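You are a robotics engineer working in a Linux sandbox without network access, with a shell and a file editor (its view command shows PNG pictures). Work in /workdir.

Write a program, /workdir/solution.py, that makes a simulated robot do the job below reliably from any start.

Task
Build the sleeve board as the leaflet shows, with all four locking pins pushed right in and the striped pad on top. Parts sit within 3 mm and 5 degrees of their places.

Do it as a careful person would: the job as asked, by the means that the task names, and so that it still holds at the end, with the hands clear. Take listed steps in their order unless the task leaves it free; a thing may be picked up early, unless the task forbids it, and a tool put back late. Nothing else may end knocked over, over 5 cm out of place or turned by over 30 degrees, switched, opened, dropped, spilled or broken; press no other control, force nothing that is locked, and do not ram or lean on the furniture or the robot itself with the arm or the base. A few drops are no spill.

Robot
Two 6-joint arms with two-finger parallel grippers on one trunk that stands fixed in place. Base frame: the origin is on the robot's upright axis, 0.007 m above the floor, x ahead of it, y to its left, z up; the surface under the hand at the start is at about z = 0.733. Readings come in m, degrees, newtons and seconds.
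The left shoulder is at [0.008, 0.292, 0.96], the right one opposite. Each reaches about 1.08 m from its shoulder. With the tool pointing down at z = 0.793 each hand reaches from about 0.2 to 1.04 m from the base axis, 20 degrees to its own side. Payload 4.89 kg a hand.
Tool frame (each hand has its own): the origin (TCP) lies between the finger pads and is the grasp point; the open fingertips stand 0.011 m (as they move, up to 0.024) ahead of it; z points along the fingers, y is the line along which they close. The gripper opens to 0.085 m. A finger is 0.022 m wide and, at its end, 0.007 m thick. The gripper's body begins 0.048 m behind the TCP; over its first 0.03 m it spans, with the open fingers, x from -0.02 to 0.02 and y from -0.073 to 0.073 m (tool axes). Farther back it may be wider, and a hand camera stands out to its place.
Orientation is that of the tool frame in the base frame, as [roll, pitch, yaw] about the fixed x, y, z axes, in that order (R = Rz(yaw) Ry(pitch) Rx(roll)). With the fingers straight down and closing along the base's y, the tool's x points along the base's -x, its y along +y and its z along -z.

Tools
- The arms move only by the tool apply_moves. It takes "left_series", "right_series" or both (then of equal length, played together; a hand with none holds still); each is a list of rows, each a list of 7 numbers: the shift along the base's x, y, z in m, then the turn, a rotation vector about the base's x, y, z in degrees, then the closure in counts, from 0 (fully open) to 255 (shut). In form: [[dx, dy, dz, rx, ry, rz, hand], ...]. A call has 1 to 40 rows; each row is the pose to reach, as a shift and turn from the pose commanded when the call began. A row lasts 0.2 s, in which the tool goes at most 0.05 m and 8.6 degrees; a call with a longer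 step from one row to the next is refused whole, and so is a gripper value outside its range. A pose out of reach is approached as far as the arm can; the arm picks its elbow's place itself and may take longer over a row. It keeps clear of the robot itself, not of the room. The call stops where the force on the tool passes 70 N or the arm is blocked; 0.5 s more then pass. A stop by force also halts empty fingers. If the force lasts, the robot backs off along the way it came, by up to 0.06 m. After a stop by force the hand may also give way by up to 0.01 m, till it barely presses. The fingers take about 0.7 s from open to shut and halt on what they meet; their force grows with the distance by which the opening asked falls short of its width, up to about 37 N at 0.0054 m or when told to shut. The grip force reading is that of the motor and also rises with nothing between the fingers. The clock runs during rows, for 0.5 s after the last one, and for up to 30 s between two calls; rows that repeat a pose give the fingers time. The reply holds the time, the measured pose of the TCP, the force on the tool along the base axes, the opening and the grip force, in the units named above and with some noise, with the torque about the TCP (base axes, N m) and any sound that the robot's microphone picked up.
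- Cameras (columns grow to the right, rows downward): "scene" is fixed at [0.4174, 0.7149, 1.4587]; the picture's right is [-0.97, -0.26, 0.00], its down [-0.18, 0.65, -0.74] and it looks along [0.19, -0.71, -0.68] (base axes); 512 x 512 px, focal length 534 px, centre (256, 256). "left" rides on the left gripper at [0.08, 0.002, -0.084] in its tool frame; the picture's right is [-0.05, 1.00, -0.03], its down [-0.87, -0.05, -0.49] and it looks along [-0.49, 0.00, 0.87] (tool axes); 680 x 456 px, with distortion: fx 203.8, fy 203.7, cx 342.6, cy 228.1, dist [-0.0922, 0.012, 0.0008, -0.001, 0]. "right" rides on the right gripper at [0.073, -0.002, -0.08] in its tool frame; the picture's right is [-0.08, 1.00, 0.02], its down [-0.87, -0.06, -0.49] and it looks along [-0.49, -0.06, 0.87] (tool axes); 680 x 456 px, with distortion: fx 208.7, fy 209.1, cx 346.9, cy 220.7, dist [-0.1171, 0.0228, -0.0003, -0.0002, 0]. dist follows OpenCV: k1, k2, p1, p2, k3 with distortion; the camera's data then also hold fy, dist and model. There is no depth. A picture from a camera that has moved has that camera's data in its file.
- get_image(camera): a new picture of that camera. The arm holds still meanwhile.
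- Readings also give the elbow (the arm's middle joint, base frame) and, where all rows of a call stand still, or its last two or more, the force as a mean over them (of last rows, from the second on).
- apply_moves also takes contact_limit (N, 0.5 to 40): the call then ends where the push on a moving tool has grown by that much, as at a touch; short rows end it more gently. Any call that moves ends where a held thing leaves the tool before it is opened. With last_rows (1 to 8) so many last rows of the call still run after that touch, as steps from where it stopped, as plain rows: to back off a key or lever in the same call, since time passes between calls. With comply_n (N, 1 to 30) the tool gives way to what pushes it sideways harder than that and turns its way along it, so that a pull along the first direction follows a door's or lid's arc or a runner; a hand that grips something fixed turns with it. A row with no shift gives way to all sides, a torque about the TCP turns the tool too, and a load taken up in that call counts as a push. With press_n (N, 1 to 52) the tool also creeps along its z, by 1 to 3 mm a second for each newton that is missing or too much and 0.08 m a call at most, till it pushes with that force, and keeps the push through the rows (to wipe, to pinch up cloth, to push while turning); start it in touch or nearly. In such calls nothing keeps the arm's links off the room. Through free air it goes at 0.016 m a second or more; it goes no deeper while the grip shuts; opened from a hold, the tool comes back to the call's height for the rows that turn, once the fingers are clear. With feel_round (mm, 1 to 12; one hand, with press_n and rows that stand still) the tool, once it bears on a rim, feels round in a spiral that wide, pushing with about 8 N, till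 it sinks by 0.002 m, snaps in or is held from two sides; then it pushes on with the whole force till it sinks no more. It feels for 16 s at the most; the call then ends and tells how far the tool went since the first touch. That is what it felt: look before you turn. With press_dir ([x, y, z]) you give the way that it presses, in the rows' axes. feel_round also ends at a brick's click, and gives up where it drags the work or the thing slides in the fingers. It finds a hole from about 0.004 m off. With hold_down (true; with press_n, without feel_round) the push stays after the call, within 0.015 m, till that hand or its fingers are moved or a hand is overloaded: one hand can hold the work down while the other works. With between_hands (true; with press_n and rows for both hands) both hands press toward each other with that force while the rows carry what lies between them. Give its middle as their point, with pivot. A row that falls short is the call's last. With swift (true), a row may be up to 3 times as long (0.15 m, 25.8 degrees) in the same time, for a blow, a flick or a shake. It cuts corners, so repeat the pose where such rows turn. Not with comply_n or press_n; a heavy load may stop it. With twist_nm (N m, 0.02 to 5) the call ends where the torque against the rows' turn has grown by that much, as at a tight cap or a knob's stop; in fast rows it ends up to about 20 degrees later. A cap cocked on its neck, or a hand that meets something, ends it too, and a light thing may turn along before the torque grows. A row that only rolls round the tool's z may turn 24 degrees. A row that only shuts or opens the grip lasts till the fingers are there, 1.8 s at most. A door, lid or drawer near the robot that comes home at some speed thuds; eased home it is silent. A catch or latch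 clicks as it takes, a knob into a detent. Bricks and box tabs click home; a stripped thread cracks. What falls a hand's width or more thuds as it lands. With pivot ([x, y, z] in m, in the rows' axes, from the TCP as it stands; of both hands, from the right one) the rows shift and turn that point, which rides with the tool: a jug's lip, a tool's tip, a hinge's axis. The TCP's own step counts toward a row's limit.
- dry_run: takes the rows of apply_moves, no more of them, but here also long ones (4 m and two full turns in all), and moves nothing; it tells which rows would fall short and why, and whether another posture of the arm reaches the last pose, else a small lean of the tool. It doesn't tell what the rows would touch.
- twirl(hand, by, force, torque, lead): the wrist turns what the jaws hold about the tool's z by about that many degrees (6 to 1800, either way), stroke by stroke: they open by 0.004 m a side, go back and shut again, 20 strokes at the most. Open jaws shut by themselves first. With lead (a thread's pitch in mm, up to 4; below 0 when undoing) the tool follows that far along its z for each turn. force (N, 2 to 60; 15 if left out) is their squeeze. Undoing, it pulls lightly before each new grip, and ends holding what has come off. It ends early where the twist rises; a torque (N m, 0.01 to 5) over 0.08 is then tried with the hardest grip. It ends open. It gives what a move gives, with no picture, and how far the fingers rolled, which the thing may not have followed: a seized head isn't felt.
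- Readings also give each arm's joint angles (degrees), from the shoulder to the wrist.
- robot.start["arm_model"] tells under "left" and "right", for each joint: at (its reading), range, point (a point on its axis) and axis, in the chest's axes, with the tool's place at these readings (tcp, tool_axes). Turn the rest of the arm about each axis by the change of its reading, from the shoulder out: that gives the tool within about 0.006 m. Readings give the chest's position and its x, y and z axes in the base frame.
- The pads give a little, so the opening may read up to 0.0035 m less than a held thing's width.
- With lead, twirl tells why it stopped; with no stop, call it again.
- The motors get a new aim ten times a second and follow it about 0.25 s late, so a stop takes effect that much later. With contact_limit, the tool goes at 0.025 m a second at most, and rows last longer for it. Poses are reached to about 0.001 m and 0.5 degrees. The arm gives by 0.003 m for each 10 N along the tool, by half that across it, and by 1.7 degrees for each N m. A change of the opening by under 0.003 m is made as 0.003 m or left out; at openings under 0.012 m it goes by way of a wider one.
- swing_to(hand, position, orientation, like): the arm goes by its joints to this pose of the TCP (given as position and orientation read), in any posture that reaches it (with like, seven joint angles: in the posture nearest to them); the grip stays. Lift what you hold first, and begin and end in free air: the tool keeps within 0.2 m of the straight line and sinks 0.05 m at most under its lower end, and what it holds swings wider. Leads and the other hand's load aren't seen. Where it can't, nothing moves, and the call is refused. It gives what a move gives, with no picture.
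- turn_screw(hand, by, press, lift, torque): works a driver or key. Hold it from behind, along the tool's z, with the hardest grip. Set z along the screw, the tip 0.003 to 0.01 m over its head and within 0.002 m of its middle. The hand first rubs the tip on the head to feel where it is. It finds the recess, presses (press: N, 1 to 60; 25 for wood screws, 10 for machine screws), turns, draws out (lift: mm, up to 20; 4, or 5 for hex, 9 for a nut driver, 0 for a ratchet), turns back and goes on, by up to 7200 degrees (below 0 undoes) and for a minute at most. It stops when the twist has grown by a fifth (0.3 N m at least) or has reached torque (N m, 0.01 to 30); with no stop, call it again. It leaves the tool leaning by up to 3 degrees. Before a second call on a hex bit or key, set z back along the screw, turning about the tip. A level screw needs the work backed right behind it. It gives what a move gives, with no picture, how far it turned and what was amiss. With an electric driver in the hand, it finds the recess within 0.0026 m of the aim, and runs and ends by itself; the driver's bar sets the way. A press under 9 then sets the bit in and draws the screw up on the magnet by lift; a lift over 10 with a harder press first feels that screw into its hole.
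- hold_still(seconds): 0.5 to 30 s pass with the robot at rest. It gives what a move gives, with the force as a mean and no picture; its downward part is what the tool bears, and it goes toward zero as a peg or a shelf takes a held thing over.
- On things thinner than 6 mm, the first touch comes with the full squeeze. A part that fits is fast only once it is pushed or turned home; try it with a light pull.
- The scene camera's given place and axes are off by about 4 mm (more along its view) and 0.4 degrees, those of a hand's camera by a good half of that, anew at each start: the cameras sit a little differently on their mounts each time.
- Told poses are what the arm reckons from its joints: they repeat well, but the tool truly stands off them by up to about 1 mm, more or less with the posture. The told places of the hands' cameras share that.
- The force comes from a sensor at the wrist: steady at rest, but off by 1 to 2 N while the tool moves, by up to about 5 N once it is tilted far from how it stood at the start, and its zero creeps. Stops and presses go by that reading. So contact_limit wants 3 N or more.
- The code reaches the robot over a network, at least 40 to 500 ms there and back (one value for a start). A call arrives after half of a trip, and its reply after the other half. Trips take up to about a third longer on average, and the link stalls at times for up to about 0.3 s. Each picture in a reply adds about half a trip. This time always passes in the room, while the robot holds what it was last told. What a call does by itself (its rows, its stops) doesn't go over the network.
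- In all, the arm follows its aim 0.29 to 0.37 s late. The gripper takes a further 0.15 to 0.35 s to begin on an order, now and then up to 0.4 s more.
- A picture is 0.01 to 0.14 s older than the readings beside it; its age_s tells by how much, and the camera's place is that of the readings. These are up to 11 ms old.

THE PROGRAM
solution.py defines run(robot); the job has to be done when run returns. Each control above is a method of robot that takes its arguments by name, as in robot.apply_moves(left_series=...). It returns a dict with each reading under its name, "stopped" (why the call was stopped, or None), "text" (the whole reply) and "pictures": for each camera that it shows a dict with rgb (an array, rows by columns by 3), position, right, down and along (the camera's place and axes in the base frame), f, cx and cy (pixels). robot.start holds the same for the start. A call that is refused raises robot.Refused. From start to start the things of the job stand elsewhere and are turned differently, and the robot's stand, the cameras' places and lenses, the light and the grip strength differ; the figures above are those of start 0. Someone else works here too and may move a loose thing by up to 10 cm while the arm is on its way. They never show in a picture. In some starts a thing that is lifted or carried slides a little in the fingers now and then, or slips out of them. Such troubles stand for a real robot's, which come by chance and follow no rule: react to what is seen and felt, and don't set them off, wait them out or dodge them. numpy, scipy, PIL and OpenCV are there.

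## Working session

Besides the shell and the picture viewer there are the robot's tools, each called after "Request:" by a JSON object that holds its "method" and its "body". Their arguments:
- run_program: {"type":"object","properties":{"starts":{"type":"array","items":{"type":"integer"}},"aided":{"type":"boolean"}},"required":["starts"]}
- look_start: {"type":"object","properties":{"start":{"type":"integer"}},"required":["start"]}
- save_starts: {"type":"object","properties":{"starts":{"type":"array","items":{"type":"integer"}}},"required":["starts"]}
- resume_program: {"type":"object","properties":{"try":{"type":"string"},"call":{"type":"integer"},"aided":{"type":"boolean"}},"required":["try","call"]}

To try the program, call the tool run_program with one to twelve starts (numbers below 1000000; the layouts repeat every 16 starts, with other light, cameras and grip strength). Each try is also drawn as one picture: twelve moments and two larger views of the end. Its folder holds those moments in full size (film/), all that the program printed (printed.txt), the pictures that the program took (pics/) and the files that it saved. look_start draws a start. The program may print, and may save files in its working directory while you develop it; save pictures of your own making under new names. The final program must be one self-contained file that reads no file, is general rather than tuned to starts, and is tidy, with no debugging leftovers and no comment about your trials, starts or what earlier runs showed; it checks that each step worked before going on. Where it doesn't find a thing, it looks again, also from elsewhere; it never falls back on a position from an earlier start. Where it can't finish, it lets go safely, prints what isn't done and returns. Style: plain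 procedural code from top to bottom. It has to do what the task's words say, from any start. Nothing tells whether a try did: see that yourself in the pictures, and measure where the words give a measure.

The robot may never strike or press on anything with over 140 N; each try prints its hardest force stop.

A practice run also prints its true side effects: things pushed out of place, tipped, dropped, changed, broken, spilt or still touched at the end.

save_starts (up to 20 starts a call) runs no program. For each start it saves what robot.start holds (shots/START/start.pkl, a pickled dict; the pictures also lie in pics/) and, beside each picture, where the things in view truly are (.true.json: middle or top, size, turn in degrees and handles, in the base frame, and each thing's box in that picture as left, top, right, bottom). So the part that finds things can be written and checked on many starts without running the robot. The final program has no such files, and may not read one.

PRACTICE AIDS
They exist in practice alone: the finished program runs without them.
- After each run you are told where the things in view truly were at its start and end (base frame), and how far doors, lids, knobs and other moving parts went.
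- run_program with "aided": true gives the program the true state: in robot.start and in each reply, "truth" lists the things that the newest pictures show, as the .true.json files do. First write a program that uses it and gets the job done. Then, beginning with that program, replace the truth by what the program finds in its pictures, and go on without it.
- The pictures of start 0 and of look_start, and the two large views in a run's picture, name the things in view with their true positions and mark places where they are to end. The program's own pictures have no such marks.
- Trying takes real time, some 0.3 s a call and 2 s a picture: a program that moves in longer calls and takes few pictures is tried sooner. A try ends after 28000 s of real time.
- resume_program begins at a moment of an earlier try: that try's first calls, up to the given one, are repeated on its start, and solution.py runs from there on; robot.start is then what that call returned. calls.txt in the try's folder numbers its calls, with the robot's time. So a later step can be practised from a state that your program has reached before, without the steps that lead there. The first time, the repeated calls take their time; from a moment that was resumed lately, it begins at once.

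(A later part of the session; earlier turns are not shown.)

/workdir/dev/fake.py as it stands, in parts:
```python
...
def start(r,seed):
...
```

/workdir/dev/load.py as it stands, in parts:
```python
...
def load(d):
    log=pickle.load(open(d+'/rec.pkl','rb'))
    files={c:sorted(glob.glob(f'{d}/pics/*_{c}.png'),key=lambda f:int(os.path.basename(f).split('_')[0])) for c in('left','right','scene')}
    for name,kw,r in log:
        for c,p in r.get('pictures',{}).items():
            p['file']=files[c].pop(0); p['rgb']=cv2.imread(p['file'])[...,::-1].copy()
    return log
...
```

```bash
cd /workdir && cat src/80_* 
```

```text
# ---------------------------------------------------------------- gripping

TIGHT = (*DOWELS, "pad")
BRACE_WIDTH = 0.014
BOARD_PINCHES = [((x, 0, BOARD / 2), closing, width) for x in (-0.008, -0.04, 0.025, -0.07, 0.055)
                 for closing, width in ((Y, 2 * arm_half_width(x)), (Z, BOARD))]
TENON_PINCHES = [((0, 0, 0.053), X, 0.040), ((0, 0, 0.057), X, 0.040)]
# Where the fingers can pinch each kind of part: the point, the closing direction and the width.
PINCHES = dict(
    post=[((0, 0, 0.01), Y, 0.032), ((0, 0, 0.01), X, 0.056), ((0, 0, 0.03), Y, 0.032),
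          ((0, 0, 0.03), X, 0.056), *TENON_PINCHES],
    knee=[((0.008, 0, 0.03), Y, 0.032), ((-0.01, 0, 0), Y, 0.032), ((0.05, 0, 0.03), Y, 0.032),
          ((0.004, 0, 0), X, 0.064), *TENON_PINCHES],
    arm=BOARD_PINCHES, pad=BOARD_PINCHES,
    pin=[((0, 0, 0.009), Y, 0.016), ((0, 0, 0.04), Y, 0.006)],
    dowel=[((0, 0, 0.006), Y, 0.012), ((0, 0, 0), Z, 0.026)])


def grip_at(point, inward, closing, beyond, width):
    """The tool pose, pointing inward, whose fingertips reach so far beyond a point."""
    z, y = unit(inward), unit(closing)
    return frame(np.asarray(point) + z * (beyond - fingertip(width)), np.c_[np.cross(y, z), y, z])


def grips(job, name):
    """Ways to hold a part for putting it in: (cost, tool pose in the part's frame, width)."""
    kind, s = job["things"][name]["kind"], job["scale"]
    found = []
    for lean, flip in itertools.product(range(-50, 51, 5), (1, -1)):
        inward, corner = turn(Y, lean) @ -Z, 0.011 * abs(np.sin(np.radians(lean)))
        cost = abs(lean)
        if kind in ("post", "knee"):
            width = 0.032 * s
            T = grip_at((0.008 * (kind == "knee"), 0, SHOULDER * s - 0.012), inward, flip * Y, 0.016, width)
        elif kind in ("arm", "pad"):
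            width = 2 * arm_half_width(-0.008) * s
            T = grip_at((-0.008, 0, 0.010 * s), inward, flip * Y, (0.010 * s - 0.003 - corner) / -inward[2], width)
            cost += 8 * (T[0, 0] > 0)
        elif kind == "dowel":
            width = 0.012 * s
            aside = 0.011 * np.sign(lean) * (1 - abs(lean) / 50 + inward[2])
            T = grip_at((aside, 0, corner - 0.0035), inward, flip * Y, 0, width)
        else:
            width, cost = 0.016 * s, abs(lean - 15)
            T = grip_at((0, 0, PIN_HEAD * s - 0.0135), turn(Y, -lean) @ X, flip * Y, 0.006, width)
            if T[2, 0] > 0:
                continue
            found.append((cost + 12, backed_off(T, 0.003), width))
        found.append((cost, T, width))
    return found


def seat(job, name):
    """A part's place in the base board's frame, and the way along which it goes in."""
    kind, s = name.split()[0], job["scale"]
    if kind == "pin":
        x, upper = SLOTS[PINS.index(name) % 2], name in PINS[2:]
        side = arm_half_width(x) if upper else BASE_HALF_WIDTH
        level = ARM_LEVEL + BOARD / 2 if upper else BASE_TOP - BOARD / 2
        spot, R = (x, -side - PIN_HEAD, level), turn(Z, 90) @ turn(Y, 90)
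        return frame(s * np.array(spot), R), Y * s * (PIN_LENGTH - PIN_HEAD)
    if kind == "dowel":
        spot, depth = (DOWEL_HOLES[DOWELS.index(name)], 0, ARM_LEVEL + BOARD), DOWEL_HALF
    elif kind in ("post", "knee"):
        spot, depth = (SLOTS[kind == "knee"], 0, (BASE_TOP + ARM_LEVEL) / 2), BOARD
    else:
        spot, depth = (0, 0, ARM_LEVEL + BOARD * (kind == "pad")), DOWEL_HALF if kind == "pad" else BOARD
    return frame(s * np.array(spot)), -Z * s * depth


def goal_of(job, name):
    base = job["things"]["base"]["T"]
    T, way = seat(job, name)
    return base @ T, base[:3, :3] @ way


@functools.cache
def spins(name):
    """Turns that leave a part the same, those about its own z first."""
    kind = name.split()[0]
    about_z = range(0, 360, {"post": 180, "dowel": 30, "pin": 15}.get(kind, 360))
    over = (0, 180) if kind in ("post", "knee", "dowel") else (0,)
    return np.array([frame(R=turn(Z, angle) @ turn(X, flip)) for flip in over for angle in about_z])


def backed_off(T, distance):
    return T @ frame((0, 0, -distance))


def strain(job, hand, T):
    """How awkward a pose is for the arm, as a cost; blurred after setbacks so that tries differ."""
    joints, _ = posture(job, hand, T) or (np.zeros(6), None)
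    stretch = max(35 - joints[2], 0) + max(joints[2] - 148, 0) + max(abs(joints[5]) - 150, 0)
    crossing = max(-side_of(hand) * T[1, 3] - 0.12, 0)
    return (0.3 * stretch + 0.02 * abs(joints[5]) + 0.3 * angle_between(T[:3, 2], -Z) + 60 * crossing
            + 25 * abs(T[2, 1]) + 10 * job["hindered"].count(hand) + 5 * job["setbacks"] * job["chance"].random())


def can_take(job, hand, name, T, width, cramped=True):
    """The openings, round the part and over it, with which a hand can take it at T; None if it can't."""
    def fits(T, width, room=0.001):
        return room_for_hand(job, hand, T, width, [name]) > room

    if T[2, 2] < -0.3 and fits(T, width) and fits(shifted(T, 0.035 * Z), width):
        for more in [(0.022, 0.04)] + [(0.016, 0.016), (0.008, 0.008)] * (cramped and name in job["lost"]):
            round_it, over_it = np.minimum(np.add(width, more), FULL_OPENING)
            if fits(T, round_it) and fits(backed_off(T, 0.02), round_it) and fits(backed_off(T, 0.045), over_it, 0.004):
                return round_it, over_it
    return None


def on_work(job, x, z):
    """A point over the base board's middle line, from its place in a kit of scale 1."""
    return place(job["things"]["base"]["T"], np.array([x, 0, z]) * job["scale"])


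def bearing_poses(job, hand, spots, other_poses=()):
    """Poses that set the shut fingertips on one of these spots (cost, point), the best first."""
    options = []
    for (cost, spot), yaw, lean in itertools.product(spots, range(0, 360, 15), range(-45, 46, 15)):
        R = pointing(yaw, lean)
        T = frame(spot - R @ (0.011 * np.sign(lean), 0, fingertip(0)), R)
        if posture(job, hand, T):
            options.append((cost + strain(job, hand, T) + 0.05 * apart(T, tool_pose(job, hand))[1], T))
    tight = []
    for _, T in sorted(options, key=lambda option: option[0]):
        room = min([1] + [room_between_arms(job, hand, T, 0, pose, 0.03) for pose in other_poses])
        if room > 0.013 and room_for_hand(job, hand, shifted(T, 0.025 * Z), 0) > 0.01:
            if room > 0.02:
                yield T
            elif job["load"]:
                tight.append(T)
    yield from tight


def holding_poses(job, hand, pin, other_poses):
    """Poses that hold the work down over this pin or nearer to the board's middle, so that it can't swivel."""
    top, line = ARM_LEVEL + BOARD, SLOTS[PINS.index(pin) % 2]
    spots = [(SLOTS[0], top), (SLOTS[1], top), (-0.01, top if "arm" in job["built"] else ARM_LEVEL)]
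    spots = [(200 * (x - line), on_work(job, x, z)) for x, z in spots if x >= line]
    return bearing_poses(job, hand, spots, other_poses)


def bracing_poses(job, hand, pin, other_poses):
    """Poses that set the fingertips against the work's far side, in line with this pin; the best first."""
    base, s = job["things"]["base"]["T"], job["scale"]
    x, y, z = seat(job, pin)[0][:3, 3]
    spots = [(0, -y - PIN_HEAD * s, z)]
    if pin in PINS[:2]:
        spots += [(1500 * up, 0.016 * s, BASE_TOP * s + up) for up in (0.011, 0.018, 0.025)]
    options = []
    for (cost, y, z), lean, aside, flip in itertools.product(spots, (0, 10, 20), range(-45, 46, 15), (1, -1)):
        R = turn(Y, aside) @ turn(X, -lean)
        T = base @ grip_at((x, y, z) + R @ (0, 0.011, 0), R @ -Z, flip * R @ X, 0, BRACE_WIDTH)
        if posture(job, hand, T):
            options.append((cost + strain(job, hand, T), T))
    return (T for _, T in sorted(options, key=lambda option: option[0])
            if all(room_between_arms(job, hand, T, BRACE_WIDTH, pose, 0.03) > 0.02 for pose in other_poses)
            and room_for_hand(job, hand, shifted(T, 0.003 * base[:3, 1]), BRACE_WIDTH) > 0.002)


def able_hands(job):
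    return [hand for hand in HANDS if job["hindered"].count(hand) < 2] or HANDS


def ways_in(job, name):
    """The hands and grips that can put the part in: (cost, hand, grip, width, tool poses before and at its place)."""
    goal, way = goal_of(job, name)
    found = []
    for (cost, grip, width), hand in itertools.product(sorted(grips(job, name), key=lambda g: g[0]), able_hands(job)):
        for put in [goal @ spin @ grip for spin in spins(name)][::1 + 2 * (name in DOWELS)]:
            hover, put = shifted(put, -way - 0.02 * unit(way)), shifted(put, -0.5 * way * (name in DOWELS))
            if put[2, 2] < -0.3 and all(room_for_hand(job, hand, T, width + 0.008, [name]) > 0.0008
                                        for T in (put, hover, between(put, hover, 0.5), backed_off(put, 0.045))):
                found.append((cost + strain(job, hand, hover), hand, grip, width, (hover, put)))
    return sorted(found, key=lambda option: option[0])


def plan_mount(job, name, ways):
    """The easiest of these ways in by which the part can be taken as it lies."""
    lying, goal = job["things"][name]["T"], goal_of(job, name)[0]
    options = [(cost + strain(job, hand, T), hand, T, width, poses)
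               for cost, hand, grip, width, poses in ways
               for T in lying @ spins(name) @ grip if T[2, 2] < -0.3 and posture(job, hand, T)]
    options.sort(key=lambda option: option[0])
    takes = (option for option in options if can_take(job, option[1], name, *option[2:4]))
    for _, hand, T, width, (hover, put) in itertools.islice(takes, 25):
        plan = dict(hand=hand, grip=inverse(lying) @ T, width=width, spin=inverse(goal) @ put @ inverse(T) @ lying)
        held_down = name not in PINS or any(True for _ in holding_poses(job, other_hand(hand), name, (hover, put)))
        if held_down and can_carry(job, name, plan, hover):
            return plan
    return None


def can_carry(job, name, plan, goal):
    """Whether there is a way to the goal for hand and part, and a place for the other hand meanwhile."""
    hand, start = plan["hand"], job["things"][name]["T"] @ plan["grip"]
    start = start if hand in job["load"] else shifted(start, 0.03 * Z)
    return (homes(job, other_hand(hand), [start, backed_off(start, 0.03), goal])[0][0] > 0.02
            and route(job, hand, start, goal, [plan["width"]] * 2, (name, inverse(plan["grip"])), alone=True))


def pinches(job, name):
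    """All ways in which a hand can pick the part up as it lies: (cost, hand, grip, width)."""
    thing, s, found = job["things"][name], job["scale"], []
    weight_at = np.mean([piece.mean(0) for piece in SHAPES[thing["kind"]]["pieces"]], 0)
    for (point, closing, width), angle, spin in itertools.product(PINCHES[thing["kind"]], range(0, 360, 15), spins(name)):
        inward, up = turn(closing, angle) @ np.roll(closing, 1), (thing["T"] @ spin)[2, :3]
        if up @ inward > -0.45 or (width < 0.02 and abs(up @ closing) > 0.27):
            continue
        toward_up = np.sign(up @ np.cross(closing, inward)) * np.cross(closing, inward)
        for (beyond, aside), flip in itertools.product(((0.012, 0), (0.006, 0), (0.002, 0), (0.002, 0.007)), (1, -1)):
            grip = spin @ grip_at(np.multiply(point, s) + aside * toward_up, inward, flip * closing, beyond, width * s)
            fingers = place(thing["T"] @ grip, hand_points(round(1000 * width * s) + 4))
            if distance_to(job, thing, fingers).min() > 0.0008:
                found += [(300 * np.linalg.norm(point - weight_at) + 1000 * (aside - beyond), hand, grip, width * s)
                          for hand in able_hands(job) if can_take(job, hand, name, thing["T"] @ grip, width * s)]
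    return found


def free_places(job, name, lie, above):
    """Poses in which the part would lie free on bare table, out of the pins' way, each with a cost."""
    thing, cells = job["things"][name], grid(MAP_CELL, job["table"] + 0.012)
    x, y, _ = place(inverse(job["things"]["base"]["T"]), cells).transpose(2, 0, 1)
    free = job["bare"] & job["workplace"] & ((abs(x + 0.1) > 0.12) | (abs(y + 0.09) > 0.12))
    for other in job["things"].values():
        free &= (other is thing) | (distance_to(job, other, cells) > 0.005)
    room = MAP_CELL * ndimage.distance_transform_edt(free)
    spots = cells[::4, ::4][free[::4, ::4]] * (1, 1, 0)
    found = []
    for yaw in range(0, 360, 15):
        R = turn(Z, yaw) @ lie
        corners = corners_of(job, dict(thing, T=frame(R=R)))
        lying = frame(np.r_[-corners.mean(0)[:2], job["table"] + above - corners[:, 2].min()], R)
        outline = place(lying, SHAPES[thing["kind"]]["points"][::7] * job["scale"])
        margins = on_map(room, spots[:, None] + outline).min(1)
        costs = (30 * np.linalg.norm((spots - middle_of(job, name))[:, :2], axis=1) - 400 * margins.clip(0, 0.07)
                 + 1000 * (margins < 0.015))
        while len(costs) and costs.min() < 500:
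            best = costs.argmin()
            found.append((costs[best], shifted(lying, spots[best])))
            costs[np.linalg.norm(spots - spots[best], axis=1) < 0.09] = 1000
    return found


def moves_to_table(job, name, holds, lie, above=0.0):
    """Plans that bring the part on to or just above a free place in this lie, the easiest first."""
    now, places, options = job["things"][name]["T"], free_places(job, name, lie, above), []
    for hand in HANDS:
        upright = []
        for cost, _, grip, width in (hold for hold in holds if hold[1] == hand):
            spin = min(spins(name), key=lambda spin: lie[2] @ (spin @ grip)[:3, 2])
            leans = [angle_between(R @ grip[:3, 2], -Z) for R in (now[:3, :3], lie @ spin[:3, :3])]
            low = place(places[0][1] @ spin @ grip, hand_points(round(1000 * width)))[:, 2].min() if places else 0
            if leans[1] < 63 and low > job["table"] + 0.001:
                upright.append((cost + 0.01 * np.square(leans).sum(), grip, width, spin))
        for cost, grip, width, spin in sorted(upright, key=lambda option: option[0])[:8]:
            options += [(cost + more + strain(job, hand, spot @ spin @ grip) + strain(job, hand, now @ grip),
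                         dict(hand=hand, grip=grip, width=width, spin=np.eye(4), spot=spot @ spin))
                        for more, spot in places if posture(job, hand, spot @ spin @ grip)]
    plans = (plan for _, plan in sorted(options, key=lambda option: option[0])
             if can_take(job, plan["hand"], name, plan["spot"] @ plan["grip"], plan["width"], cramped=False)
             and room_for_thing(job, name, plan["spot"]) > 0.015)
    offered = []
    for plan in itertools.islice(plans, 400):
        if all(apart(plan["spot"], T)[0] > 0.05 or apart(plan["spot"], T)[1] > 40 for T in offered):
            offered.append(plan["spot"])
            if can_carry(job, name, plan, shifted(plan["spot"] @ plan["grip"], 0.02 * Z)):
                yield plan


def plan_move(job, name):
    """A plan that lays the part so that it can be put in from there; failing that, a step toward it."""
    thing, holds, ways = job["things"][name], pinches(job, name), ways_in(job, name)
    lies = LIES[thing["kind"]]
    for plan in itertools.islice(moves_to_table(job, name, holds, lies[0]), 30 if ways else 0):
        if plan_mount(dict(job, things={**job["things"], name: dict(thing, T=plan["spot"])}), name, ways):
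            return plan
    return next((plan for lie in lies for plan in moves_to_table(job, name, holds, lie)), None)


def blocker(job, name):
    """A loose part that has to make way before this one can be put in, if that is what it takes."""
    spots = np.array([middle_of(job, name), goal_of(job, name)[0][:3, 3]])
    loose = [other for other in ORDER if other in job["things"] and other not in (name, *job["built"])
             and distance_to(job, job["things"][other], spots).min() < 0.15]
    culprit = None
    while loose:
        cleared = dict(job, things={other: thing for other, thing in job["things"].items() if other not in loose})
        if not plan_mount(cleared, name, ways_in(cleared, name)):
            break
        culprit = loose.pop()
    return culprit
```

```bash
cd /workdir && cat src/85_* src/90_*
```

```text
# ---------------------------------------------------------------- putting parts in

def take(job, name, plan):
    """Looks at the part once more, grips it and lifts it."""
    hand, grip, width = plan["hand"], plan["grip"], plan["width"]
    thing = job["things"][name]
    round_it, over_it = can_take(job, hand, name, thing["T"] @ grip, width)
    go_past(job, hand, backed_off(thing["T"] @ grip, 0.045), over_it)
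    flat = frame(middle_of(job, name), turn(Z, heading(thing["T"][:, 0])))
    sliding = freedom([name], flat, (0.0002 if name == "pad" else 0.005, 0.005, 0), (0, 0, 4))
    found_again = name in job["lost"] and np.linalg.norm(job["lost"][name] - middle_of(job, name)) < 0.004
    if not refit(job, [take_view(job, hand)], sliding) and not found_again:
        lose(job, name)
        raise Setback(f"{name} isn't where it was")
    go_straight(job, hand, backed_off(thing["T"] @ grip, 0.03), width=round_it)
    if go_straight(job, hand, thing["T"] @ grip, contact_limit=8):
        go_straight(job, hand, backed_off(job["aim"][hand], 0.001))
    if apart(job["aim"][hand], thing["T"] @ grip)[0] < 0.004:
        set_opening(job, hand, 0)
    say('   width', width, opening(job, hand), tool_force(job, hand))  # DEV
    if abs(opening(job, hand) - width + 0.0005) > 0.004:
        lose(job, name)
        let_go(job, hand)
        raise Setback(f"the fingers missed {name}")
    gripping = job["taken at"] = job["aim"][hand]
    job["load"][hand] = (name, inverse(gripping) @ thing["T"])
    if go_straight(job, hand, shifted(gripping, 0.03 * Z), contact_limit=8):
        go_straight(job, hand, gripping, contact_limit=12)
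        let_go(job, hand)
        lose(job, name)
        raise Setback(f"{name} is caught on something")


def put_pose(job, name, plan):
    """The tool pose that has the held part where the plan puts it, and the way along which it goes in."""
    goal, way = (plan["spot"], -0.001 * Z) if "spot" in plan else goal_of(job, name)
    return goal @ plan["spin"] @ inverse(job["load"][plan["hand"]][1]), way


def line_up(job, name, plan):
    """Brings the part before its place, and measures both with the cameras of both hands."""
    hand, other = plan["hand"], other_hand(plan["hand"])
    for _ in range(3):
        put, way = put_pose(job, name, plan)
        go_past(job, hand, shifted(put, -way - 0.02 * unit(way)))
        tool = tool_pose(job, hand)
        sides = tool[:3, 1], -tool[:3, 1]
        target = middle_of(job, name) + 0.02 * unit(way)
        views = look_from(job, other, viewpoints(job, other, target, 0.2, sides, [name]), 1)
        views.append(take_view(job, hand))
        expected = job["things"][name]["T"]
        regripped = name in job["lost"] and abs(opening(job, hand) - plan["width"]) < 0.002
        if not (refit_held(job, views, hand) or regripped):
            raise Setback(f"{name} doesn't lie in the fingers as it should")
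        if name in PINS and np.less(apart(expected, job["things"][name]["T"]), (0.005, 3)).all():
            job["things"][name]["T"] = between(expected, job["things"][name]["T"], 0.5)
        job["load"][hand] = (name, inverse(tool) @ job["things"][name]["T"])
        if "spot" not in plan and not refit(job, views, resting(job, work(job), 0.004, 2)):
            look_for_work(job)
        before, (put, way) = put, put_pose(job, name, plan)
        _check(job, name, 'base')  # DEV
        if room_for_hand(job, hand, shifted(put, -0.5 * way * (name in TIGHT)), opening(job, hand), [name]) < -0.002:
            raise Setback(f"{name} has slid too far in the fingers")
        if apart(before, put)[0] < 0.008 and apart(before, put)[1] < 4:
            break
    if go_straight(job, hand, shifted(put, -way - 0.004 * unit(way)), contact_limit=8):
        raise Setback(f"{name} met something before its place")


def bear_on(job, hand, poses, hold):
    """Presses shut fingertips down at the first of the poses that it gets to; tells how high they stay."""
    for T in itertools.islice(poses, 8):
        if go(job, hand, shifted(T, 0.03 * Z), 0):
            go_straight(job, hand, shifted(T, 0.003 * Z), contact_limit=5)
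            press(job, hand, straight_down(job, hand), 50, 6 if hold else 12, hold_down=hold)
            say('   bear', hand, tool_force(job, hand), (tool_pose(job, hand) - T)[2, 3] * 1000, angle_between(T[:3, 2], -Z))  # DEV
            if tool_force(job, hand)[2] > 20:
                return tool_pose(job, hand)[2, 3] - T[2, 3]
            break
    job["hindered"].append(hand)
    raise Setback(f"the {hand} hand couldn't bear on the work")


def brace(job, hand, pin, other_poses):
    """Braces the work for a hard push on this pin, from behind if it can; tells how hard that may be."""
    way = goal_of(job, pin)[1]
    for T in itertools.islice(bracing_poses(job, hand, pin, other_poses), 8):
        behind = shifted(T, 0.003 * unit(way))
        if go(job, hand, backed_off(behind, 0.03), BRACE_WIDTH) and not go_straight(job, hand, behind, contact_limit=5):
            go_straight(job, hand, T)
            say('   brace', hand, tool_force(job, hand), (inverse(job['things']['base']['T']) @ T)[:3, 2:].T.ravel() * 100)  # DEV
            return 40
    bear_on(job, hand, holding_poses(job, hand, pin, other_poses), hold=True)
    return 20


def lift_off(job, hand, aside=0):
    ease_off(job, hand)
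    go_straight(job, hand, shifted(job["aim"][hand], 0.03 * Z + aside))


def push_home(job, name, plan):
    """Pushes the part in, feeling round for the hole where it meets a rim; tells if it is in."""
    hand = plan["hand"]
    put, way = put_pose(job, name, plan)
    inward, depth = unit(way), np.linalg.norm(way)

    def left():
        R = job['things']['base']['T'][:3, :3]  # DEV
        if job.get('_n') != len(REC.log): say('   at', (tool_pose(job, hand) - put)[:3, 3] @ R * 1000, 'F', tool_force(job, hand) @ R, list(REC.log[-1][1])[1:], (job['reading']['stopped'] or '').split('): ')[-1][:40])  # DEV
        job['_n'] = len(REC.log)  # DEV
        return (put - tool_pose(job, hand))[:3, 3] @ inward

    push(job, hand, (left() + 0.009) * inward, 9)
    if name in TIGHT:
        press(job, hand, straight_down(job, hand), 28, 8)
        ease_off(job, hand)
    entered = depth - (0.006 if name in PINS else 0.003)
    for reach in (3, 6):
        if left() > entered:
            press(job, hand, inward, 28 if name in TIGHT else 10, 2, feel_round=reach)
            ease_off(job, hand)
    if name in TIGHT or left() > entered:
        return left() < entered
    for limit, near_enough in ((12, 0.001), (15, 0.003)):
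        if left() > near_enough:
            push(job, hand, (left() + 0.012) * inward, limit)
    if left() > 0.003:
        limit = 22
        if name in PINS:
            lift_off(job, other_hand(hand))
            limit = brace(job, other_hand(hand), name, [tool_pose(job, hand), put])
        push(job, hand, (left() + 0.016) * inward, limit)
        left()  # DEV
        ease_off(job, hand)
    return left() < (0.03 if name in PINS else 0.005)


def let_go(job, hand):
    job["load"].pop(hand, None)
    width = min(opening(job, hand) + 0.014, FULL_OPENING)
    set_opening(job, hand, width)
    go_straight(job, hand, backed_off(job["aim"][hand], 0.045), width=max(width, 0.045))


def set_down(job, name, plan):
    """Lowers the held part on to the table and lets go of it."""
    if not push(job, plan["hand"], -0.035 * Z, 4):
        raise Setback(f"{name} didn't reach the table")
    job["things"][name]["T"] = plan["spot"]
    let_go(job, plan["hand"])


def put_in(job, name, plan):
    """Puts the held part into its place and lets go of it."""
    hand, other = plan["hand"], other_hand(plan["hand"])
    for _ in range(3):
        line_up(job, name, plan)
        put, way = put_pose(job, name, plan)
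        if name in PINS:
            bear_on(job, other, holding_poses(job, other, name, [tool_pose(job, hand), put]), hold=True)
        went_in = push_home(job, name, plan)
        if went_in:
            job["things"][name]["T"] = goal_of(job, name)[0]
            job["built"].append(name)
            let_go(job, hand)
        else:
            out = ((put - tool_pose(job, hand))[:3, 3] - way) @ unit(way) - 0.015
            push(job, hand, out * unit(way), 35)
        if name in PINS:
            lift_off(job, other, 0.006 * unit(way))
        if went_in:
            return
    raise Setback(f"{name} didn't go in")


def standing_out(job, views, name):
    """How far a part that was put in stands out of its place; None if the views don't show it there."""
    thing, others = job["things"][name], [other for other in work(job) if other != name]
    if not refit(job, views, resting(job, work(job), 0.003, 1)):
        return None
    goal, way = goal_of(job, name)
    poses = [shifted(goal, -out * unit(way)) for out in np.arange(0, np.linalg.norm(way), 0.001)]
    scores = edge_scores(job, views, thing["kind"], poses, 1.5)
    results = []
    for thing["T"] in (goal, poses[scores.argmax()]):
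        fit(job, views, [freedom([name], frame(R=swing(Z + 0.001 * X, way)), (0.0003, 0.0003, 0.003), 0),
                         resting(job, others, 0.002, 1)], (4, 3, 2))
        out = (goal_of(job, name)[0] - thing["T"])[:3, 3] @ unit(way)
        results.append((likeness(job, views, name, coloured_share=0.3) - 0.1 * len(results), out))
    thing["T"] = goal_of(job, name)[0]
    quality, out = max(results)
    say('   out', name, (np.array(results) * (100, 1000)).ravel()); _check(job, name)  # DEV
    return out if quality > 0.5 else None


def press_home(job, name):
    """Presses a part right down with the fingertips; tells how far it still stands out at each spot."""
    top = ARM_LEVEL + BOARD + BOARD * (name == "pad") + DOWEL_HALF * (name in DOWELS)
    heights = []
    for x in {"pad": DOWEL_HOLES, "arm": DOWEL_HOLES[:1]}.get(name, [seat(job, name)[0][0, 3] / job["scale"]]):
        spot = on_work(job, x, top)
        hand = min(HANDS, key=lambda hand: np.linalg.norm(tool_pose(job, hand)[:3, 3] - spot) + job["hindered"].count(hand))
        park(job, other_hand(hand))
        heights.append(bear_on(job, hand, bearing_poses(job, hand, [(0, spot)]), hold=False))
        lift_off(job, hand)
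    return heights


def push_pin_home(job, name, out):
    """Pushes a pin that stands out by so much right in with the shut fingertips."""
    goal, way = goal_of(job, name)
    job["things"][name]["T"] = shifted(goal, -out * unit(way))
    stroke = (out + 0.03) * unit(way)
    options = [(cost + strain(job, hand, T), hand, T)
               for (cost, grip, _), spin, hand in itertools.product(grips(job, name), spins(name), HANDS)
               for T in [shifted(goal, -stroke) @ spin @ grip]
               if T[2, 2] < -0.3 and room_for_hand(job, hand, T, 0) > 0.001]
    if not options:
        raise Setback(f"no hand can get at {name}")
    _, hand, T = min(options, key=lambda option: option[0])
    go_past(job, hand, backed_off(T, 0.04), 0)
    go_straight(job, hand, T, contact_limit=8)
    other = other_hand(hand)
    push(job, hand, stroke - 0.003 * unit(way), brace(job, other, name, [T, shifted(T, stroke - 0.017 * unit(way))]))
    say('   pushed', (tool_pose(job, hand) - T)[:3, 3] @ unit(way) * 1000 - out * 1000 - 13, tool_force(job, hand), tool_force(job, other))  # DEV
    job["things"][name]["T"] = goal
    ease_off(job, hand)
    go_straight(job, hand, backed_off(T, 0.04), width=0.045)
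    lift_off(job, other, 0.006 * unit(way))


def side_views(job, name):
    """Views of a part's place from two sides, a little different each time."""
    spot = goal_of(job, name)[0][:3, 3]
    sides = np.array([(1.2, -0.5, 1), (-1.2, -0.5, 1)] if name in PINS else [(0, 1.5, 1), (0, -1.5, 1)])
    views = []
    for side in (sides + job["chance"].uniform(-0.3, 0.3, (2, 3))) @ job["things"]["base"]["T"][:3, :3].T:
        for hand in nearest_hands(job, spot + 0.1 * side):
            park(job, other_hand(hand))
            seen = look_from(job, hand, viewpoints(job, hand, spot, 0.2, [side], [name]), 1)
            views += seen
            if seen:
                break
    return views


def secure(job, name):
    """Checks that a part which was put in is there, and gets it right home."""
    for tries in range(4):
        out = None if tries else standing_out(job, [take_view(job, hand) for hand in HANDS], name)
        if out is None or out > 0.002:
            views = side_views(job, name)
            if not refit(job, views, resting(job, [other for other in work(job) if other != name])):
                look_for_work(job)
            out = standing_out(job, views, name)
        if out is None:
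            job["built"].remove(name)
            lose(job, name)
            look_for(job, name)
            raise Setback(f"{name} isn't in its place")
        gaps = press_home(job, name) if name in TIGHT or (out > 0.002 and name not in PINS) else [out]
        if max(gaps) < 0.002:
            job["secured"].append(name)
            return
        if name in PINS:
            push_pin_home(job, name, out)
        elif min(gaps) > (0.009 if name in TIGHT else 0.004):
            job["built"].remove(name)
            move_things(job, [name], frame(np.mean(gaps) * Z))
            raise Setback(f"{name} sits on the rim of its place")


def free_hands(job):
    """After a setback: stops pressing, and lays down what a hand still holds."""
    for hand in HANDS:
        if np.linalg.norm(tool_force(job, hand)) > 12:
            lift_off(job, hand)
    for hand, (name, in_hand) in list(job["load"].items()):
        held = [(0, hand, inverse(in_hand), opening(job, hand))]
        places = (put_pose(job, name, plan)[0] for lie in LIES[job["things"][name]["kind"]]
                  for plan in moves_to_table(job, name, held, lie, above=0.008))
        for T in [*itertools.islice(places, 4), job["taken at"]]:
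            over = shifted(T, 0.03 * Z)
            park(job, other_hand(hand), [over, tool_pose(job, hand)])
            if go(job, hand, over):
                break
        push(job, hand, -0.3 * Z, 4)
        let_go(job, hand)
        lose(job, name)


def drag_clear(job, name):
    """Draws a part toward the open table, with the shut fingertips pressed on its top."""
    lying = job["things"][name]["T"]
    body = place(lying, SHAPES[name.split()[0]]["pieces"][0] * job["scale"])
    top = np.r_[body.mean(0)[:2], body[:, 2].max()]
    shares = (0.1, 0.5, 1)

    def merit(way):
        rooms = [room_for_thing(job, name, shifted(lying, share * way)) / share for share in shares]
        far_out = max(np.linalg.norm((top + way)[:2]) - 0.75, 0)
        return np.minimum(rooms, 0.05).sum() + on_map(job["bare"], body + way).mean() - far_out

    way = max((0.05 * turn(Z, yaw) @ X for yaw in range(0, 360, 15)), key=merit)
    for hand in nearest_hands(job, top):
        park(job, other_hand(hand))
        poses = (T for T in bearing_poses(job, hand, [(0, top)])
                 if all(room_for_hand(job, hand, shifted(T, share * way), 0, [name]) > 0.002 for share in shares))
        if any(go(job, hand, shifted(T, 0.03 * Z), 0) for T in itertools.islice(poses, 4)):
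            push(job, hand, -0.06 * Z, 6)
            press(job, hand, -Z, 15, 3)
            go_straight(job, hand, shifted(job["aim"][hand], way), pace=0.1, press_n=15, press_dir=[0, 0, -1])
            move_things(job, [name], frame(way))
            lift_off(job, hand)
            return


def mount(job, name):
    """One try at a part: puts it in, or else lays it or what is in its way so that the next try can."""
    if name not in job["things"]:
        goal, way = goal_of(job, name)
        if name in job["lost"] and np.linalg.norm(np.cross(job["lost"][name] - goal[:3, 3], unit(way))) < 0.01:
            job["things"][name] = dict(kind=name.split()[0], T=goal)
            job["built"].append(name)
            return
        look_for(job, name)
    for other in job["lost"].keys() - job["things"].keys() if job["setbacks"] < 4 else ():
        look_for(job, other)
    plan = plan_mount(job, name, ways_in(job, name))
    if plan:
        say('  plan', plan['hand'], plan['grip'][:3, 2]); _check(job, name)  # DEV
        take(job, name, plan)
        put_in(job, name, plan)
        return
    for moved in filter(None, (blocker(job, name), name)):
        plan = plan_move(job, moved)
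        if plan:
            say('  move', moved, plan['hand'], plan['grip'][:3, 2], plan['spot'][:3, 3] * 1000); _check(job, moved)  # DEV
            take(job, moved, plan)
            line_up(job, moved, plan)
            set_down(job, moved, plan)
            return
    if name in job["lost"] and corners_of(job, job["things"][name])[:, 2].min() < job["table"] + 0.03:
        drag_clear(job, name)
    lose(job, name)
    job["hindered"] = []
    raise Setback(f"no hand can take {name}")


# ---------------------------------------------------------------- the job

def attempt(job, step, *arguments):
    """Runs a step with both hands free; tells whether it was done, and prints a setback."""
    try:
        free_hands(job)
        return step(job, *arguments)
    except (Setback, job["robot"].Refused) as setback:
        print(setback)
        job["setbacks"] += 1
        say('SETBACK', setback)  # DEV
        return False


def add_part(job, name):
    if name not in job["built"]:
        mount(job, name)
    if name in job["built"]:
        if name in job["secured"]: return True  # DEV
        secure(job, name)
    return name in job["built"]


def build(job):
    """Puts the parts in, in the leaflet's order, with several tries for each."""
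    for name in ORDER:
        job.update(hindered=[], setbacks=0)
        if not any(attempt(job, add_part, name) for _ in range(10)):
            return


def withdraw(job):
    return all([park(job, hand, width=FULL_OPENING) for hand in HANDS])


def run(robot):
    start = robot.start
    job = dict(robot=robot, reading=start, table=0.74, scale=1.0, bare=False, bounds=OWN_SPACE,
               things={}, lost={}, load={}, built=["base"], secured=[], hindered=[], calibrated=set(),
               chance=np.random.default_rng(0), setbacks=0,
               mount={hand: np.zeros(6) for hand in HANDS},
               closure={hand: 0 for hand in HANDS},
               shoulder={hand: np.add(start["arm_model"][hand]["point"][0], start["chest position"])
                         for hand in HANDS})
    job["aim"] = {hand: tool_pose(job, hand) for hand in HANDS}
    if any(attempt(job, survey) for _ in range(2)):
        say(job['table'], job['scale'], {h: m * 1000 for h, m in job['mount'].items()}, 'missing', set(ORDER) - set(job['things']))  # DEV
        build(job)
    if not any(attempt(job, withdraw) for _ in range(3)):
        print("the hands couldn't be taken clear")
    undone = [name for name in ORDER if name not in job["secured"]]
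    print("not done, or not seen to be home: " + ", ".join(undone) if undone else "the sleeve board is built")
```

```bash
cd /workdir && cat dev/blocked.py dev/exp7.py dev/make.py dev/harness.py; ls runs | tail -30
```

```text
"""blocked.py PREFIX: arm-blocked events and rows that fell short"""
import pickle,glob,sys,re,numpy as np
for d in sorted(glob.glob('/workdir/runs/'+sys.argv[1]+'*/rec.pkl')):
    L=pickle.load(open(d,'rb')); n=0
    for i,(nm,k,r) in enumerate(L):
        st=r.get('stopped') or ''; m=re.search(r'out of reach.*\((row.*?);',r.get('text',''))
        if 'blocked' in st or (m and len(sys.argv)>2):
            h=[x for x in k if x.endswith('series')][0][:-7]; n+=1
            if n<4: print(d[14:-8],i,h,(re.search(r'blocked \((.*?)\)',st) or m or [st,st])[1],np.round(r[h+'_position'],2),'elbow',np.round(r[h+'_elbow'],2),np.round(r[h+'_joint angles']).astype(int),list(k)[1:])


def survey(job):
    job.update(things={}, tints={}, bare=False); views = [take_view(job, hand) for hand in HANDS]; map_table(job, views); job["clutter"] *= 0
    for hand in HANDS:
        s = side_of(hand)
        go(job, hand, frame((0.58, s * 0.36, 1.1), pointing()))
    for hand in HANDS:
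        s = side_of(hand); opts = []
        for y, z, yaw, lean in itertools.product((.1, .2, .3), (1.2, 1.3, 1.4), range(0, 360, 15), range(0, 91, 15)):
            T = frame((0.52, s * y, z), pointing(yaw, lean)); P = posture(job, hand, T)
            if P and P[1][1, 0, 0] > 0: opts.append((angle_between(T[:3, :3] @ (-.49, 0, .87), np.array([-.1, s * .6, 1.28]) - place(T, CAMERA_PLACE)), T))
        for a, T in sorted(opts, key=lambda o: o[0])[:30]:
            if go(job, hand, T): break
        take_view(job, hand); print(a); go(job, hand, frame((0.58, s * 0.36, 1.1), pointing()))
    return True
def build(job): pass
def withdraw(job): return True
"""make.py [final] | [extra.py ...] [run call]  -> solution.py"""
import sys,glob,pickle,base64
a=sys.argv[1:]
src=''.join(open(f).read() for f in sorted(glob.glob('/workdir/src/*.py')))
if a==['final']: open('/workdir/solution.py','w').write(''.join(l for l in src.splitlines(True) if not l.rstrip().endswith('# DEV')).rstrip()+'\n'); sys.exit()
while a and a[0].endswith('.py'): src+=open('/workdir/dev/'+a.pop(0)).read()
first,state=0,''
if a:
    d=sorted(glob.glob('/workdir/runs/'+a[0]+'*'))[-1]; first=int(a[1]); tag,blob=pickle.load(open(d+'/snaps.pkl','rb'))['snaps'][first]; state=base64.b64encode(blob).decode(); print(d,tag)
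src+=f'\n_FIRST={first}\n_STATE={state!r}\n_TRACES={open("/workdir/dev/traces.py").read()!r}\n'+open('/workdir/dev/harness.py').read()
compile(src,'s','exec'); open('/workdir/solution.py','w').write(src)


# ---- dev harness (not part of the final program)
import pickle as _pickle, time as _time, zlib as _zlib, base64 as _b64
np.set_printoptions(precision=1, suppress=True, linewidth=200)
class _Rec:
    def __init__(s, robot):
        s._r = robot; s.start = robot.start; s.Refused = robot.Refused; s.log = [('start', {}, s._strip(robot.start))]; s.truth = robot.start.get('truth')
    def _strip(s, r):
        r = dict(r); r['pictures'] = {k: {a: b for a, b in v.items() if a != 'rgb'} for k, v in r.get('pictures', {}).items()}; return r
    def __getattr__(s, name):
        def call(**kw):
            try:
                r = getattr(s._r, name)(**kw)
            except s._r.Refused as e:
                s.log.append((name, kw, {'refused': str(e)})); print('REFUSED', name, e); raise
            s.log.append((name, kw, s._strip(r))); s.truth = r.get('truth', s.truth)
            return r
        return call
_SNAPS = {}; _LINES = []
def say(*a):
    _LINES.append('%d ' % (_FIRST + len(REC.log) - 1) + ' '.join('%.4g' % x if isinstance(x, float) else str(x) for x in a))
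def diff(A, B):
    D = inverse(A) @ B
    return '%s %s' % (D[:3, 3] * 1000, rotvec(D[:3, :3]))
def _snap(job, tag):
    _SNAPS[_FIRST + len(REC.log) - 1] = (tag, _zlib.compress(_pickle.dumps({k: v for k, v in job.items() if k not in ('robot', 'reading')})))
def _trace(fname, snap=False):
    inner = globals().get(fname)
    if not inner: return
    def outer(job, *a, **k):
        short = [x for x in a if isinstance(x, (str, int))]
        if snap: _snap(job, (fname, *short)); say('>>', fname, *short)
        r = inner(job, *a, **k)
        say('  ', fname, *short, '->', r if isinstance(r, (bool, np.bool_, str, float, type(None))) else type(r).__name__)
        return r
    globals()[fname] = outer
exec(_TRACES)
_run = run
def run(robot):
    global REC
    REC = rec = _Rec(robot); t0 = _time.time(); c0 = _time.process_time()
    try:
        if _STATE:
            job = _pickle.loads(_zlib.decompress(_b64.b64decode(_STATE))); job.update(robot=rec, reading=rec.start)
            globals().get('resume', build)(job)
        else:
            _run(rec)
    finally:
        _pickle.dump(rec.log, open('rec.pkl', 'wb')); _pickle.dump(dict(first=_FIRST, snaps=_SNAPS, cases=_CASES), open('snaps.pkl', 'wb'))
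        open('trace.txt', 'w').write('\n'.join(_LINES) + '\n')
        print('real %.0f s, cpu %.0f s' % (_time.time() - t0, _time.process_time() - c0))
_KIND = {'base': 'base board', 'arm': 'arm board', 'pad': 'striped pad', 'post': 'straight post', 'knee': 'knee post', 'pin': 'locking pin', 'dowel': 'dowel', 'holder': 'post holder', 'rest': 'pin rest'}
def _check(job, *names):
    out = []
    for n in names:
        th = job['things'][n]; c = SHAPES[th['kind']]['corners']; mid = (c.min(0) + c.max(0)) / 2 - Z * .0015 * (n == 'base'); m = place(th['T'], mid * job['scale'])
        ts = [t for t in REC.truth or () if t['name'] == _KIND[th['kind']]]
        if ts:
            t = min(ts, key=lambda t: np.linalg.norm(m - t['centre'])); e = (m - t['centre']) * 1000
            if abs(e).max() > 1.6: out += [n, e, t['yaw'], t['tilt']]
    if out: say('   ERR', *out)
023_start4
023_start5
024_start1003
024_start2006
024_start26
024_start28
027_start2006
027_start26
027_start42
027_start66
028_start48
028_start55
028_start57
028_start60
029_start109
029_start110
029_start111
029_start120
030_start110
031_start131
031_start55
031_start57
031_start60
032_start144
032_start145
032_start148
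032_start149
033_start148
033_start149
034_start148
```

```bash
cd /workdir && export OPENBLAS_NUM_THREADS=1 && python3 dev/blocked.py 0 | head -60; python3 - <<'E'
import pickle,numpy as np
s=pickle.load(open('/workdir/shots/4/start.pkl','rb'))
np.set_printoptions(precision=3,suppress=True,linewidth=200)
for h in ('left','right'):
    for k,v in s['arm_model'][h].items(): print(h,k,np.array(v).tolist())
E
```

```text
006_start2 1 right stopped in row 8 (right hand): the arm was blocked; the commanded pose is now the measured one [ 0.38 -0.48  1.06] elbow [-0.1  -0.3   1.34] [-36 -28   0 124  96  89 -36] []
006_start2 20 right forearm on something outside [ 0.36 -0.49  1.05] elbow [-0.1  -0.28  1.33] [-39 -30   0 125  95  90 -43] []
006_start4 1 right forearm on something outside [ 0.38 -0.46  1.06] elbow [-0.1  -0.31  1.34] [-32 -27   0 122  95  89 -32] []
006_start4 20 right forearm on something outside [ 0.38 -0.49  1.06] elbow [-0.09 -0.3   1.34] [-36 -26   0 122  96  91 -44] []
018_start5 28 right stopped in row 6 (right hand): the arm was blocked; the commanded pose is now the measured one [ 0.32 -0.29  1.  ] elbow [-0.21 -0.41  1.29] [  0 -40   0 140 112  90   0] []
018_start5 29 right forearm on something outside [ 0.32 -0.29  1.  ] elbow [-0.21 -0.41  1.29] [  0 -40   0 140 112  91   1] []
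018_start5 30 right forearm on something outside [ 0.32 -0.29  1.  ] elbow [-0.21 -0.42  1.29] [  0 -40   0 141 113  91   1] []
019_start4 10 right forearm on something outside [ 0.39 -0.42  1.05] elbow [-0.11 -0.34  1.34] [-24 -27   0 124  98  90 -27] []
019_start4 20 right forearm on something outside [ 0.38 -0.42  1.05] elbow [-0.11 -0.33  1.34] [-25 -27   0 124  96  90 -25] []
019_start4 61 right forearm on something outside [ 0.4  -0.36  1.03] elbow [-0.12 -0.36  1.34] [-15 -26   0 128 106  88 -19] []
020_start1 32 right stopped in row 4 (right hand): the arm was blocked; the commanded pose is now the measured one [ 0.36 -0.36  1.02] elbow [-0.17 -0.35  1.31] [-15 -34   0 133 104  89 -15] []
020_start1 33 right stopped in row 2 (right hand): the arm was blocked; the commanded pose is now the measured one [ 0.36 -0.35  1.03] elbow [-0.16 -0.36  1.32] [-14 -33   0 131 104  89 -13] []
023_start1 32 right stopped in row 4 (right hand): the arm was blocked; the commanded pose is now the measured one [ 0.36 -0.36  1.02] elbow [-0.17 -0.35  1.31] [-16 -35   0 133 103  89 -16] []
023_start1 33 right forearm on something outside [ 0.36 -0.35  1.03] elbow [-0.16 -0.36  1.32] [-14 -33   0 131 103  89 -14] []
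023_start1 154 right stopped in row 4 (right hand): the arm was blocked; the commanded pose is now the measured one [ 0.37 -0.35  1.05] elbow [-0.16 -0.36  1.32] [-13 -33   0 129 103  88 -16] []
023_start4 12 right forearm on something outside [ 0.39 -0.41  1.05] elbow [-0.11 -0.34  1.34] [-23 -27   0 124  98  89 -24] []
023_start4 24 right forearm on something outside [ 0.38 -0.42  1.04] elbow [-0.12 -0.33  1.33] [-26 -29   0 126  97  90 -26] []
023_start4 53 right forearm on something outside [ 0.39 -0.41  1.04] elbow [-0.11 -0.34  1.34] [-23 -26   0 125  98  89 -26] []
023_start5 32 right stopped in row 6 (right hand): the arm was blocked; the commanded pose is now the measured one [ 0.33 -0.27  0.99] elbow [-0.19 -0.43  1.3 ] [  4 -36   0 141 117  91   4] []
023_start5 33 right forearm on something outside [ 0.33 -0.26  0.99] elbow [-0.19 -0.44  1.3 ] [  6 -36   0 141 118  92   6] []
023_start5 142 right stopped in row 6 (right hand): the arm was blocked; the commanded pose is now the measured one [ 0.35 -0.26  1.02] elbow [-0.19 -0.43  1.3 ] [  4 -37   0 139 120  87 -12] []
024_start26 219 right stopped in row 6 (right hand): the arm was blocked; the commanded pose is now the measured one [ 0.34 -0.28  1.03] elbow [-0.21 -0.4   1.29] [ -3 -40   0 136 111  87 -16] []
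027_start26 155 right stopped in row 6 (right hand): the arm was blocked; the commanded pose is now the measured one [ 0.35 -0.28  1.04] elbow [-0.2  -0.41  1.3 ] [ -1 -37   0 135 113  87 -14] []
027_start26 268 right stopped in row 6 (right hand): the arm was blocked; the commanded pose is now the measured one [ 0.35 -0.28  1.04] elbow [-0.2 -0.4  1.3] [ -2 -38   0 134 112  87 -15] []
027_start42 145 right stopped in row 6 (right hand): the arm was blocked; the commanded pose is now the measured one [ 0.35 -0.28  1.04] elbow [-0.2 -0.4  1.3] [ -3 -38   0 135 112  86 -15] []
027_start42 280 right stopped in row 6 (right hand): the arm was blocked; the commanded pose is now the measured one [ 0.34 -0.29  1.04] elbow [-0.21 -0.4   1.29] [ -3 -40   0 136 110  86 -16] []
027_start42 286 right stopped in row 6 (right hand): the arm was blocked; the commanded pose is now the measured one [ 0.34 -0.29  1.04] elbow [-0.21 -0.4   1.29] [ -2 -39   0 135 109  89  -8] []
032_start145 34 right stopped in row 4 (right hand): the arm was blocked; the commanded pose is now the measured one [ 0.36 -0.36  1.02] elbow [-0.17 -0.35  1.31] [-15 -34   0 133 104  89 -15] []
032_start145 35 right forearm on something outside [ 0.36 -0.35  1.03] elbow [-0.16 -0.36  1.32] [-13 -33   0 131 104  89 -13] []
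032_start145 141 right stopped in row 4 (right hand): the arm was blocked; the commanded pose is now the measured one [ 0.36 -0.35  1.04] elbow [-0.17 -0.36  1.31] [-14 -34   0 130 103  88 -17] []
032_start148 14 right forearm on something outside [ 0.39 -0.41  1.05] elbow [-0.11 -0.34  1.34] [-23 -27   0 124  98  90 -23] []
032_start148 26 right forearm on something outside [ 0.38 -0.42  1.05] elbow [-0.12 -0.33  1.34] [-25 -28   0 124  96  90 -25] []
032_start148 55 right forearm on something outside [ 0.39 -0.41  1.04] elbow [-0.11 -0.34  1.34] [-23 -27   0 124  98  90 -26] []
032_start149 34 right stopped in row 7 (right hand): the arm was blocked; the commanded pose is now the measured one [ 0.33 -0.27  0.99] elbow [-0.19 -0.43  1.3 ] [  5 -36   0 140 117  92   5] []
032_start149 35 right stopped in row 2 (right hand): the arm was blocked; the commanded pose is now the measured one [ 0.33 -0.27  0.99] elbow [-0.19 -0.44  1.3 ] [  6 -36   0 140 118  92   6] []
032_start149 165 right stopped in row 7 (right hand): the arm was blocked; the commanded pose is now the measured one [ 0.35 -0.26  1.02] elbow [-0.2  -0.42  1.3 ] [  3 -37   0 139 120  86 -13] []
left at [8.28, 9.54, 0.0, 87.73, 97.33, 89.97, 8.31]
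left range [[-170.0, 170.0], [-95.0, 112.0], [0.0, 0.0], [2.0, 164.0], [-66.0, 273.0], [-170.0, 170.0], [-175.0, 175.0]]
left point [[0.06, 0.42, 0.0], [0.0401, 0.2834, 0.0], [0.0401, 0.2834, 0.0], [0.1287, 0.4029, 0.4191], [0.5135, 0.3469, 0.3695], [0.4952, 0.2213, 0.3695], [0.5943, 0.2068, 0.2697]]
left axis [[0.0, 0.0, -1.0], [0.144, 0.9896, 0.0], [0.0, 0.0, 0.0], [0.144, 0.9896, 0.0], [-0.144, -0.9896, 0.0], [0.9896, -0.144, 0.0012], [-0.0011, 0.0006, 1.0]]
left slides [False, False, False, False, False, False, False]
left tcp [0.5944, 0.2067, 0.1276]
left tool_axes [[-1.0, -0.0005, -0.0011], [-0.0005, 1.0, -0.0006], [0.0011, -0.0006, -1.0]]
right at [7.28, -1.46, 0.0, 103.06, 101.6, 90.0, 7.27]
right range [[-170.0, 170.0], [-95.0, 112.0], [0.0, 0.0], [2.0, 164.0], [-66.0, 273.0], [-170.0, 170.0], [-175.0, 175.0]]
right point [[0.06, -0.42, 0.0], [0.0425, -0.2831, 0.0], [0.0425, -0.2831, 0.0], [0.0484, -0.4144, 0.4249], [0.4293, -0.3658, 0.346], [0.4132, -0.2398, 0.346], [0.5124, -0.2272, 0.246]]
right axis [[0.0, 0.0, 1.0], [-0.1266, 0.9919, 0.0], [0.0, 0.0, 0.0], [-0.1266, 0.9919, 0.0], [0.1266, -0.9919, 0.0], [-0.992, -0.1266, 0.0001], [-0.0001, 0.0, -1.0]]
right slides [False, False, False, False, False, False, False]
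right tcp [0.5124, -0.2272, 0.104]
right tool_axes [[-1.0, 0.0, 0.0001], [0.0, 1.0, 0.0], [-0.0001, 0.0, -1.0]]
```

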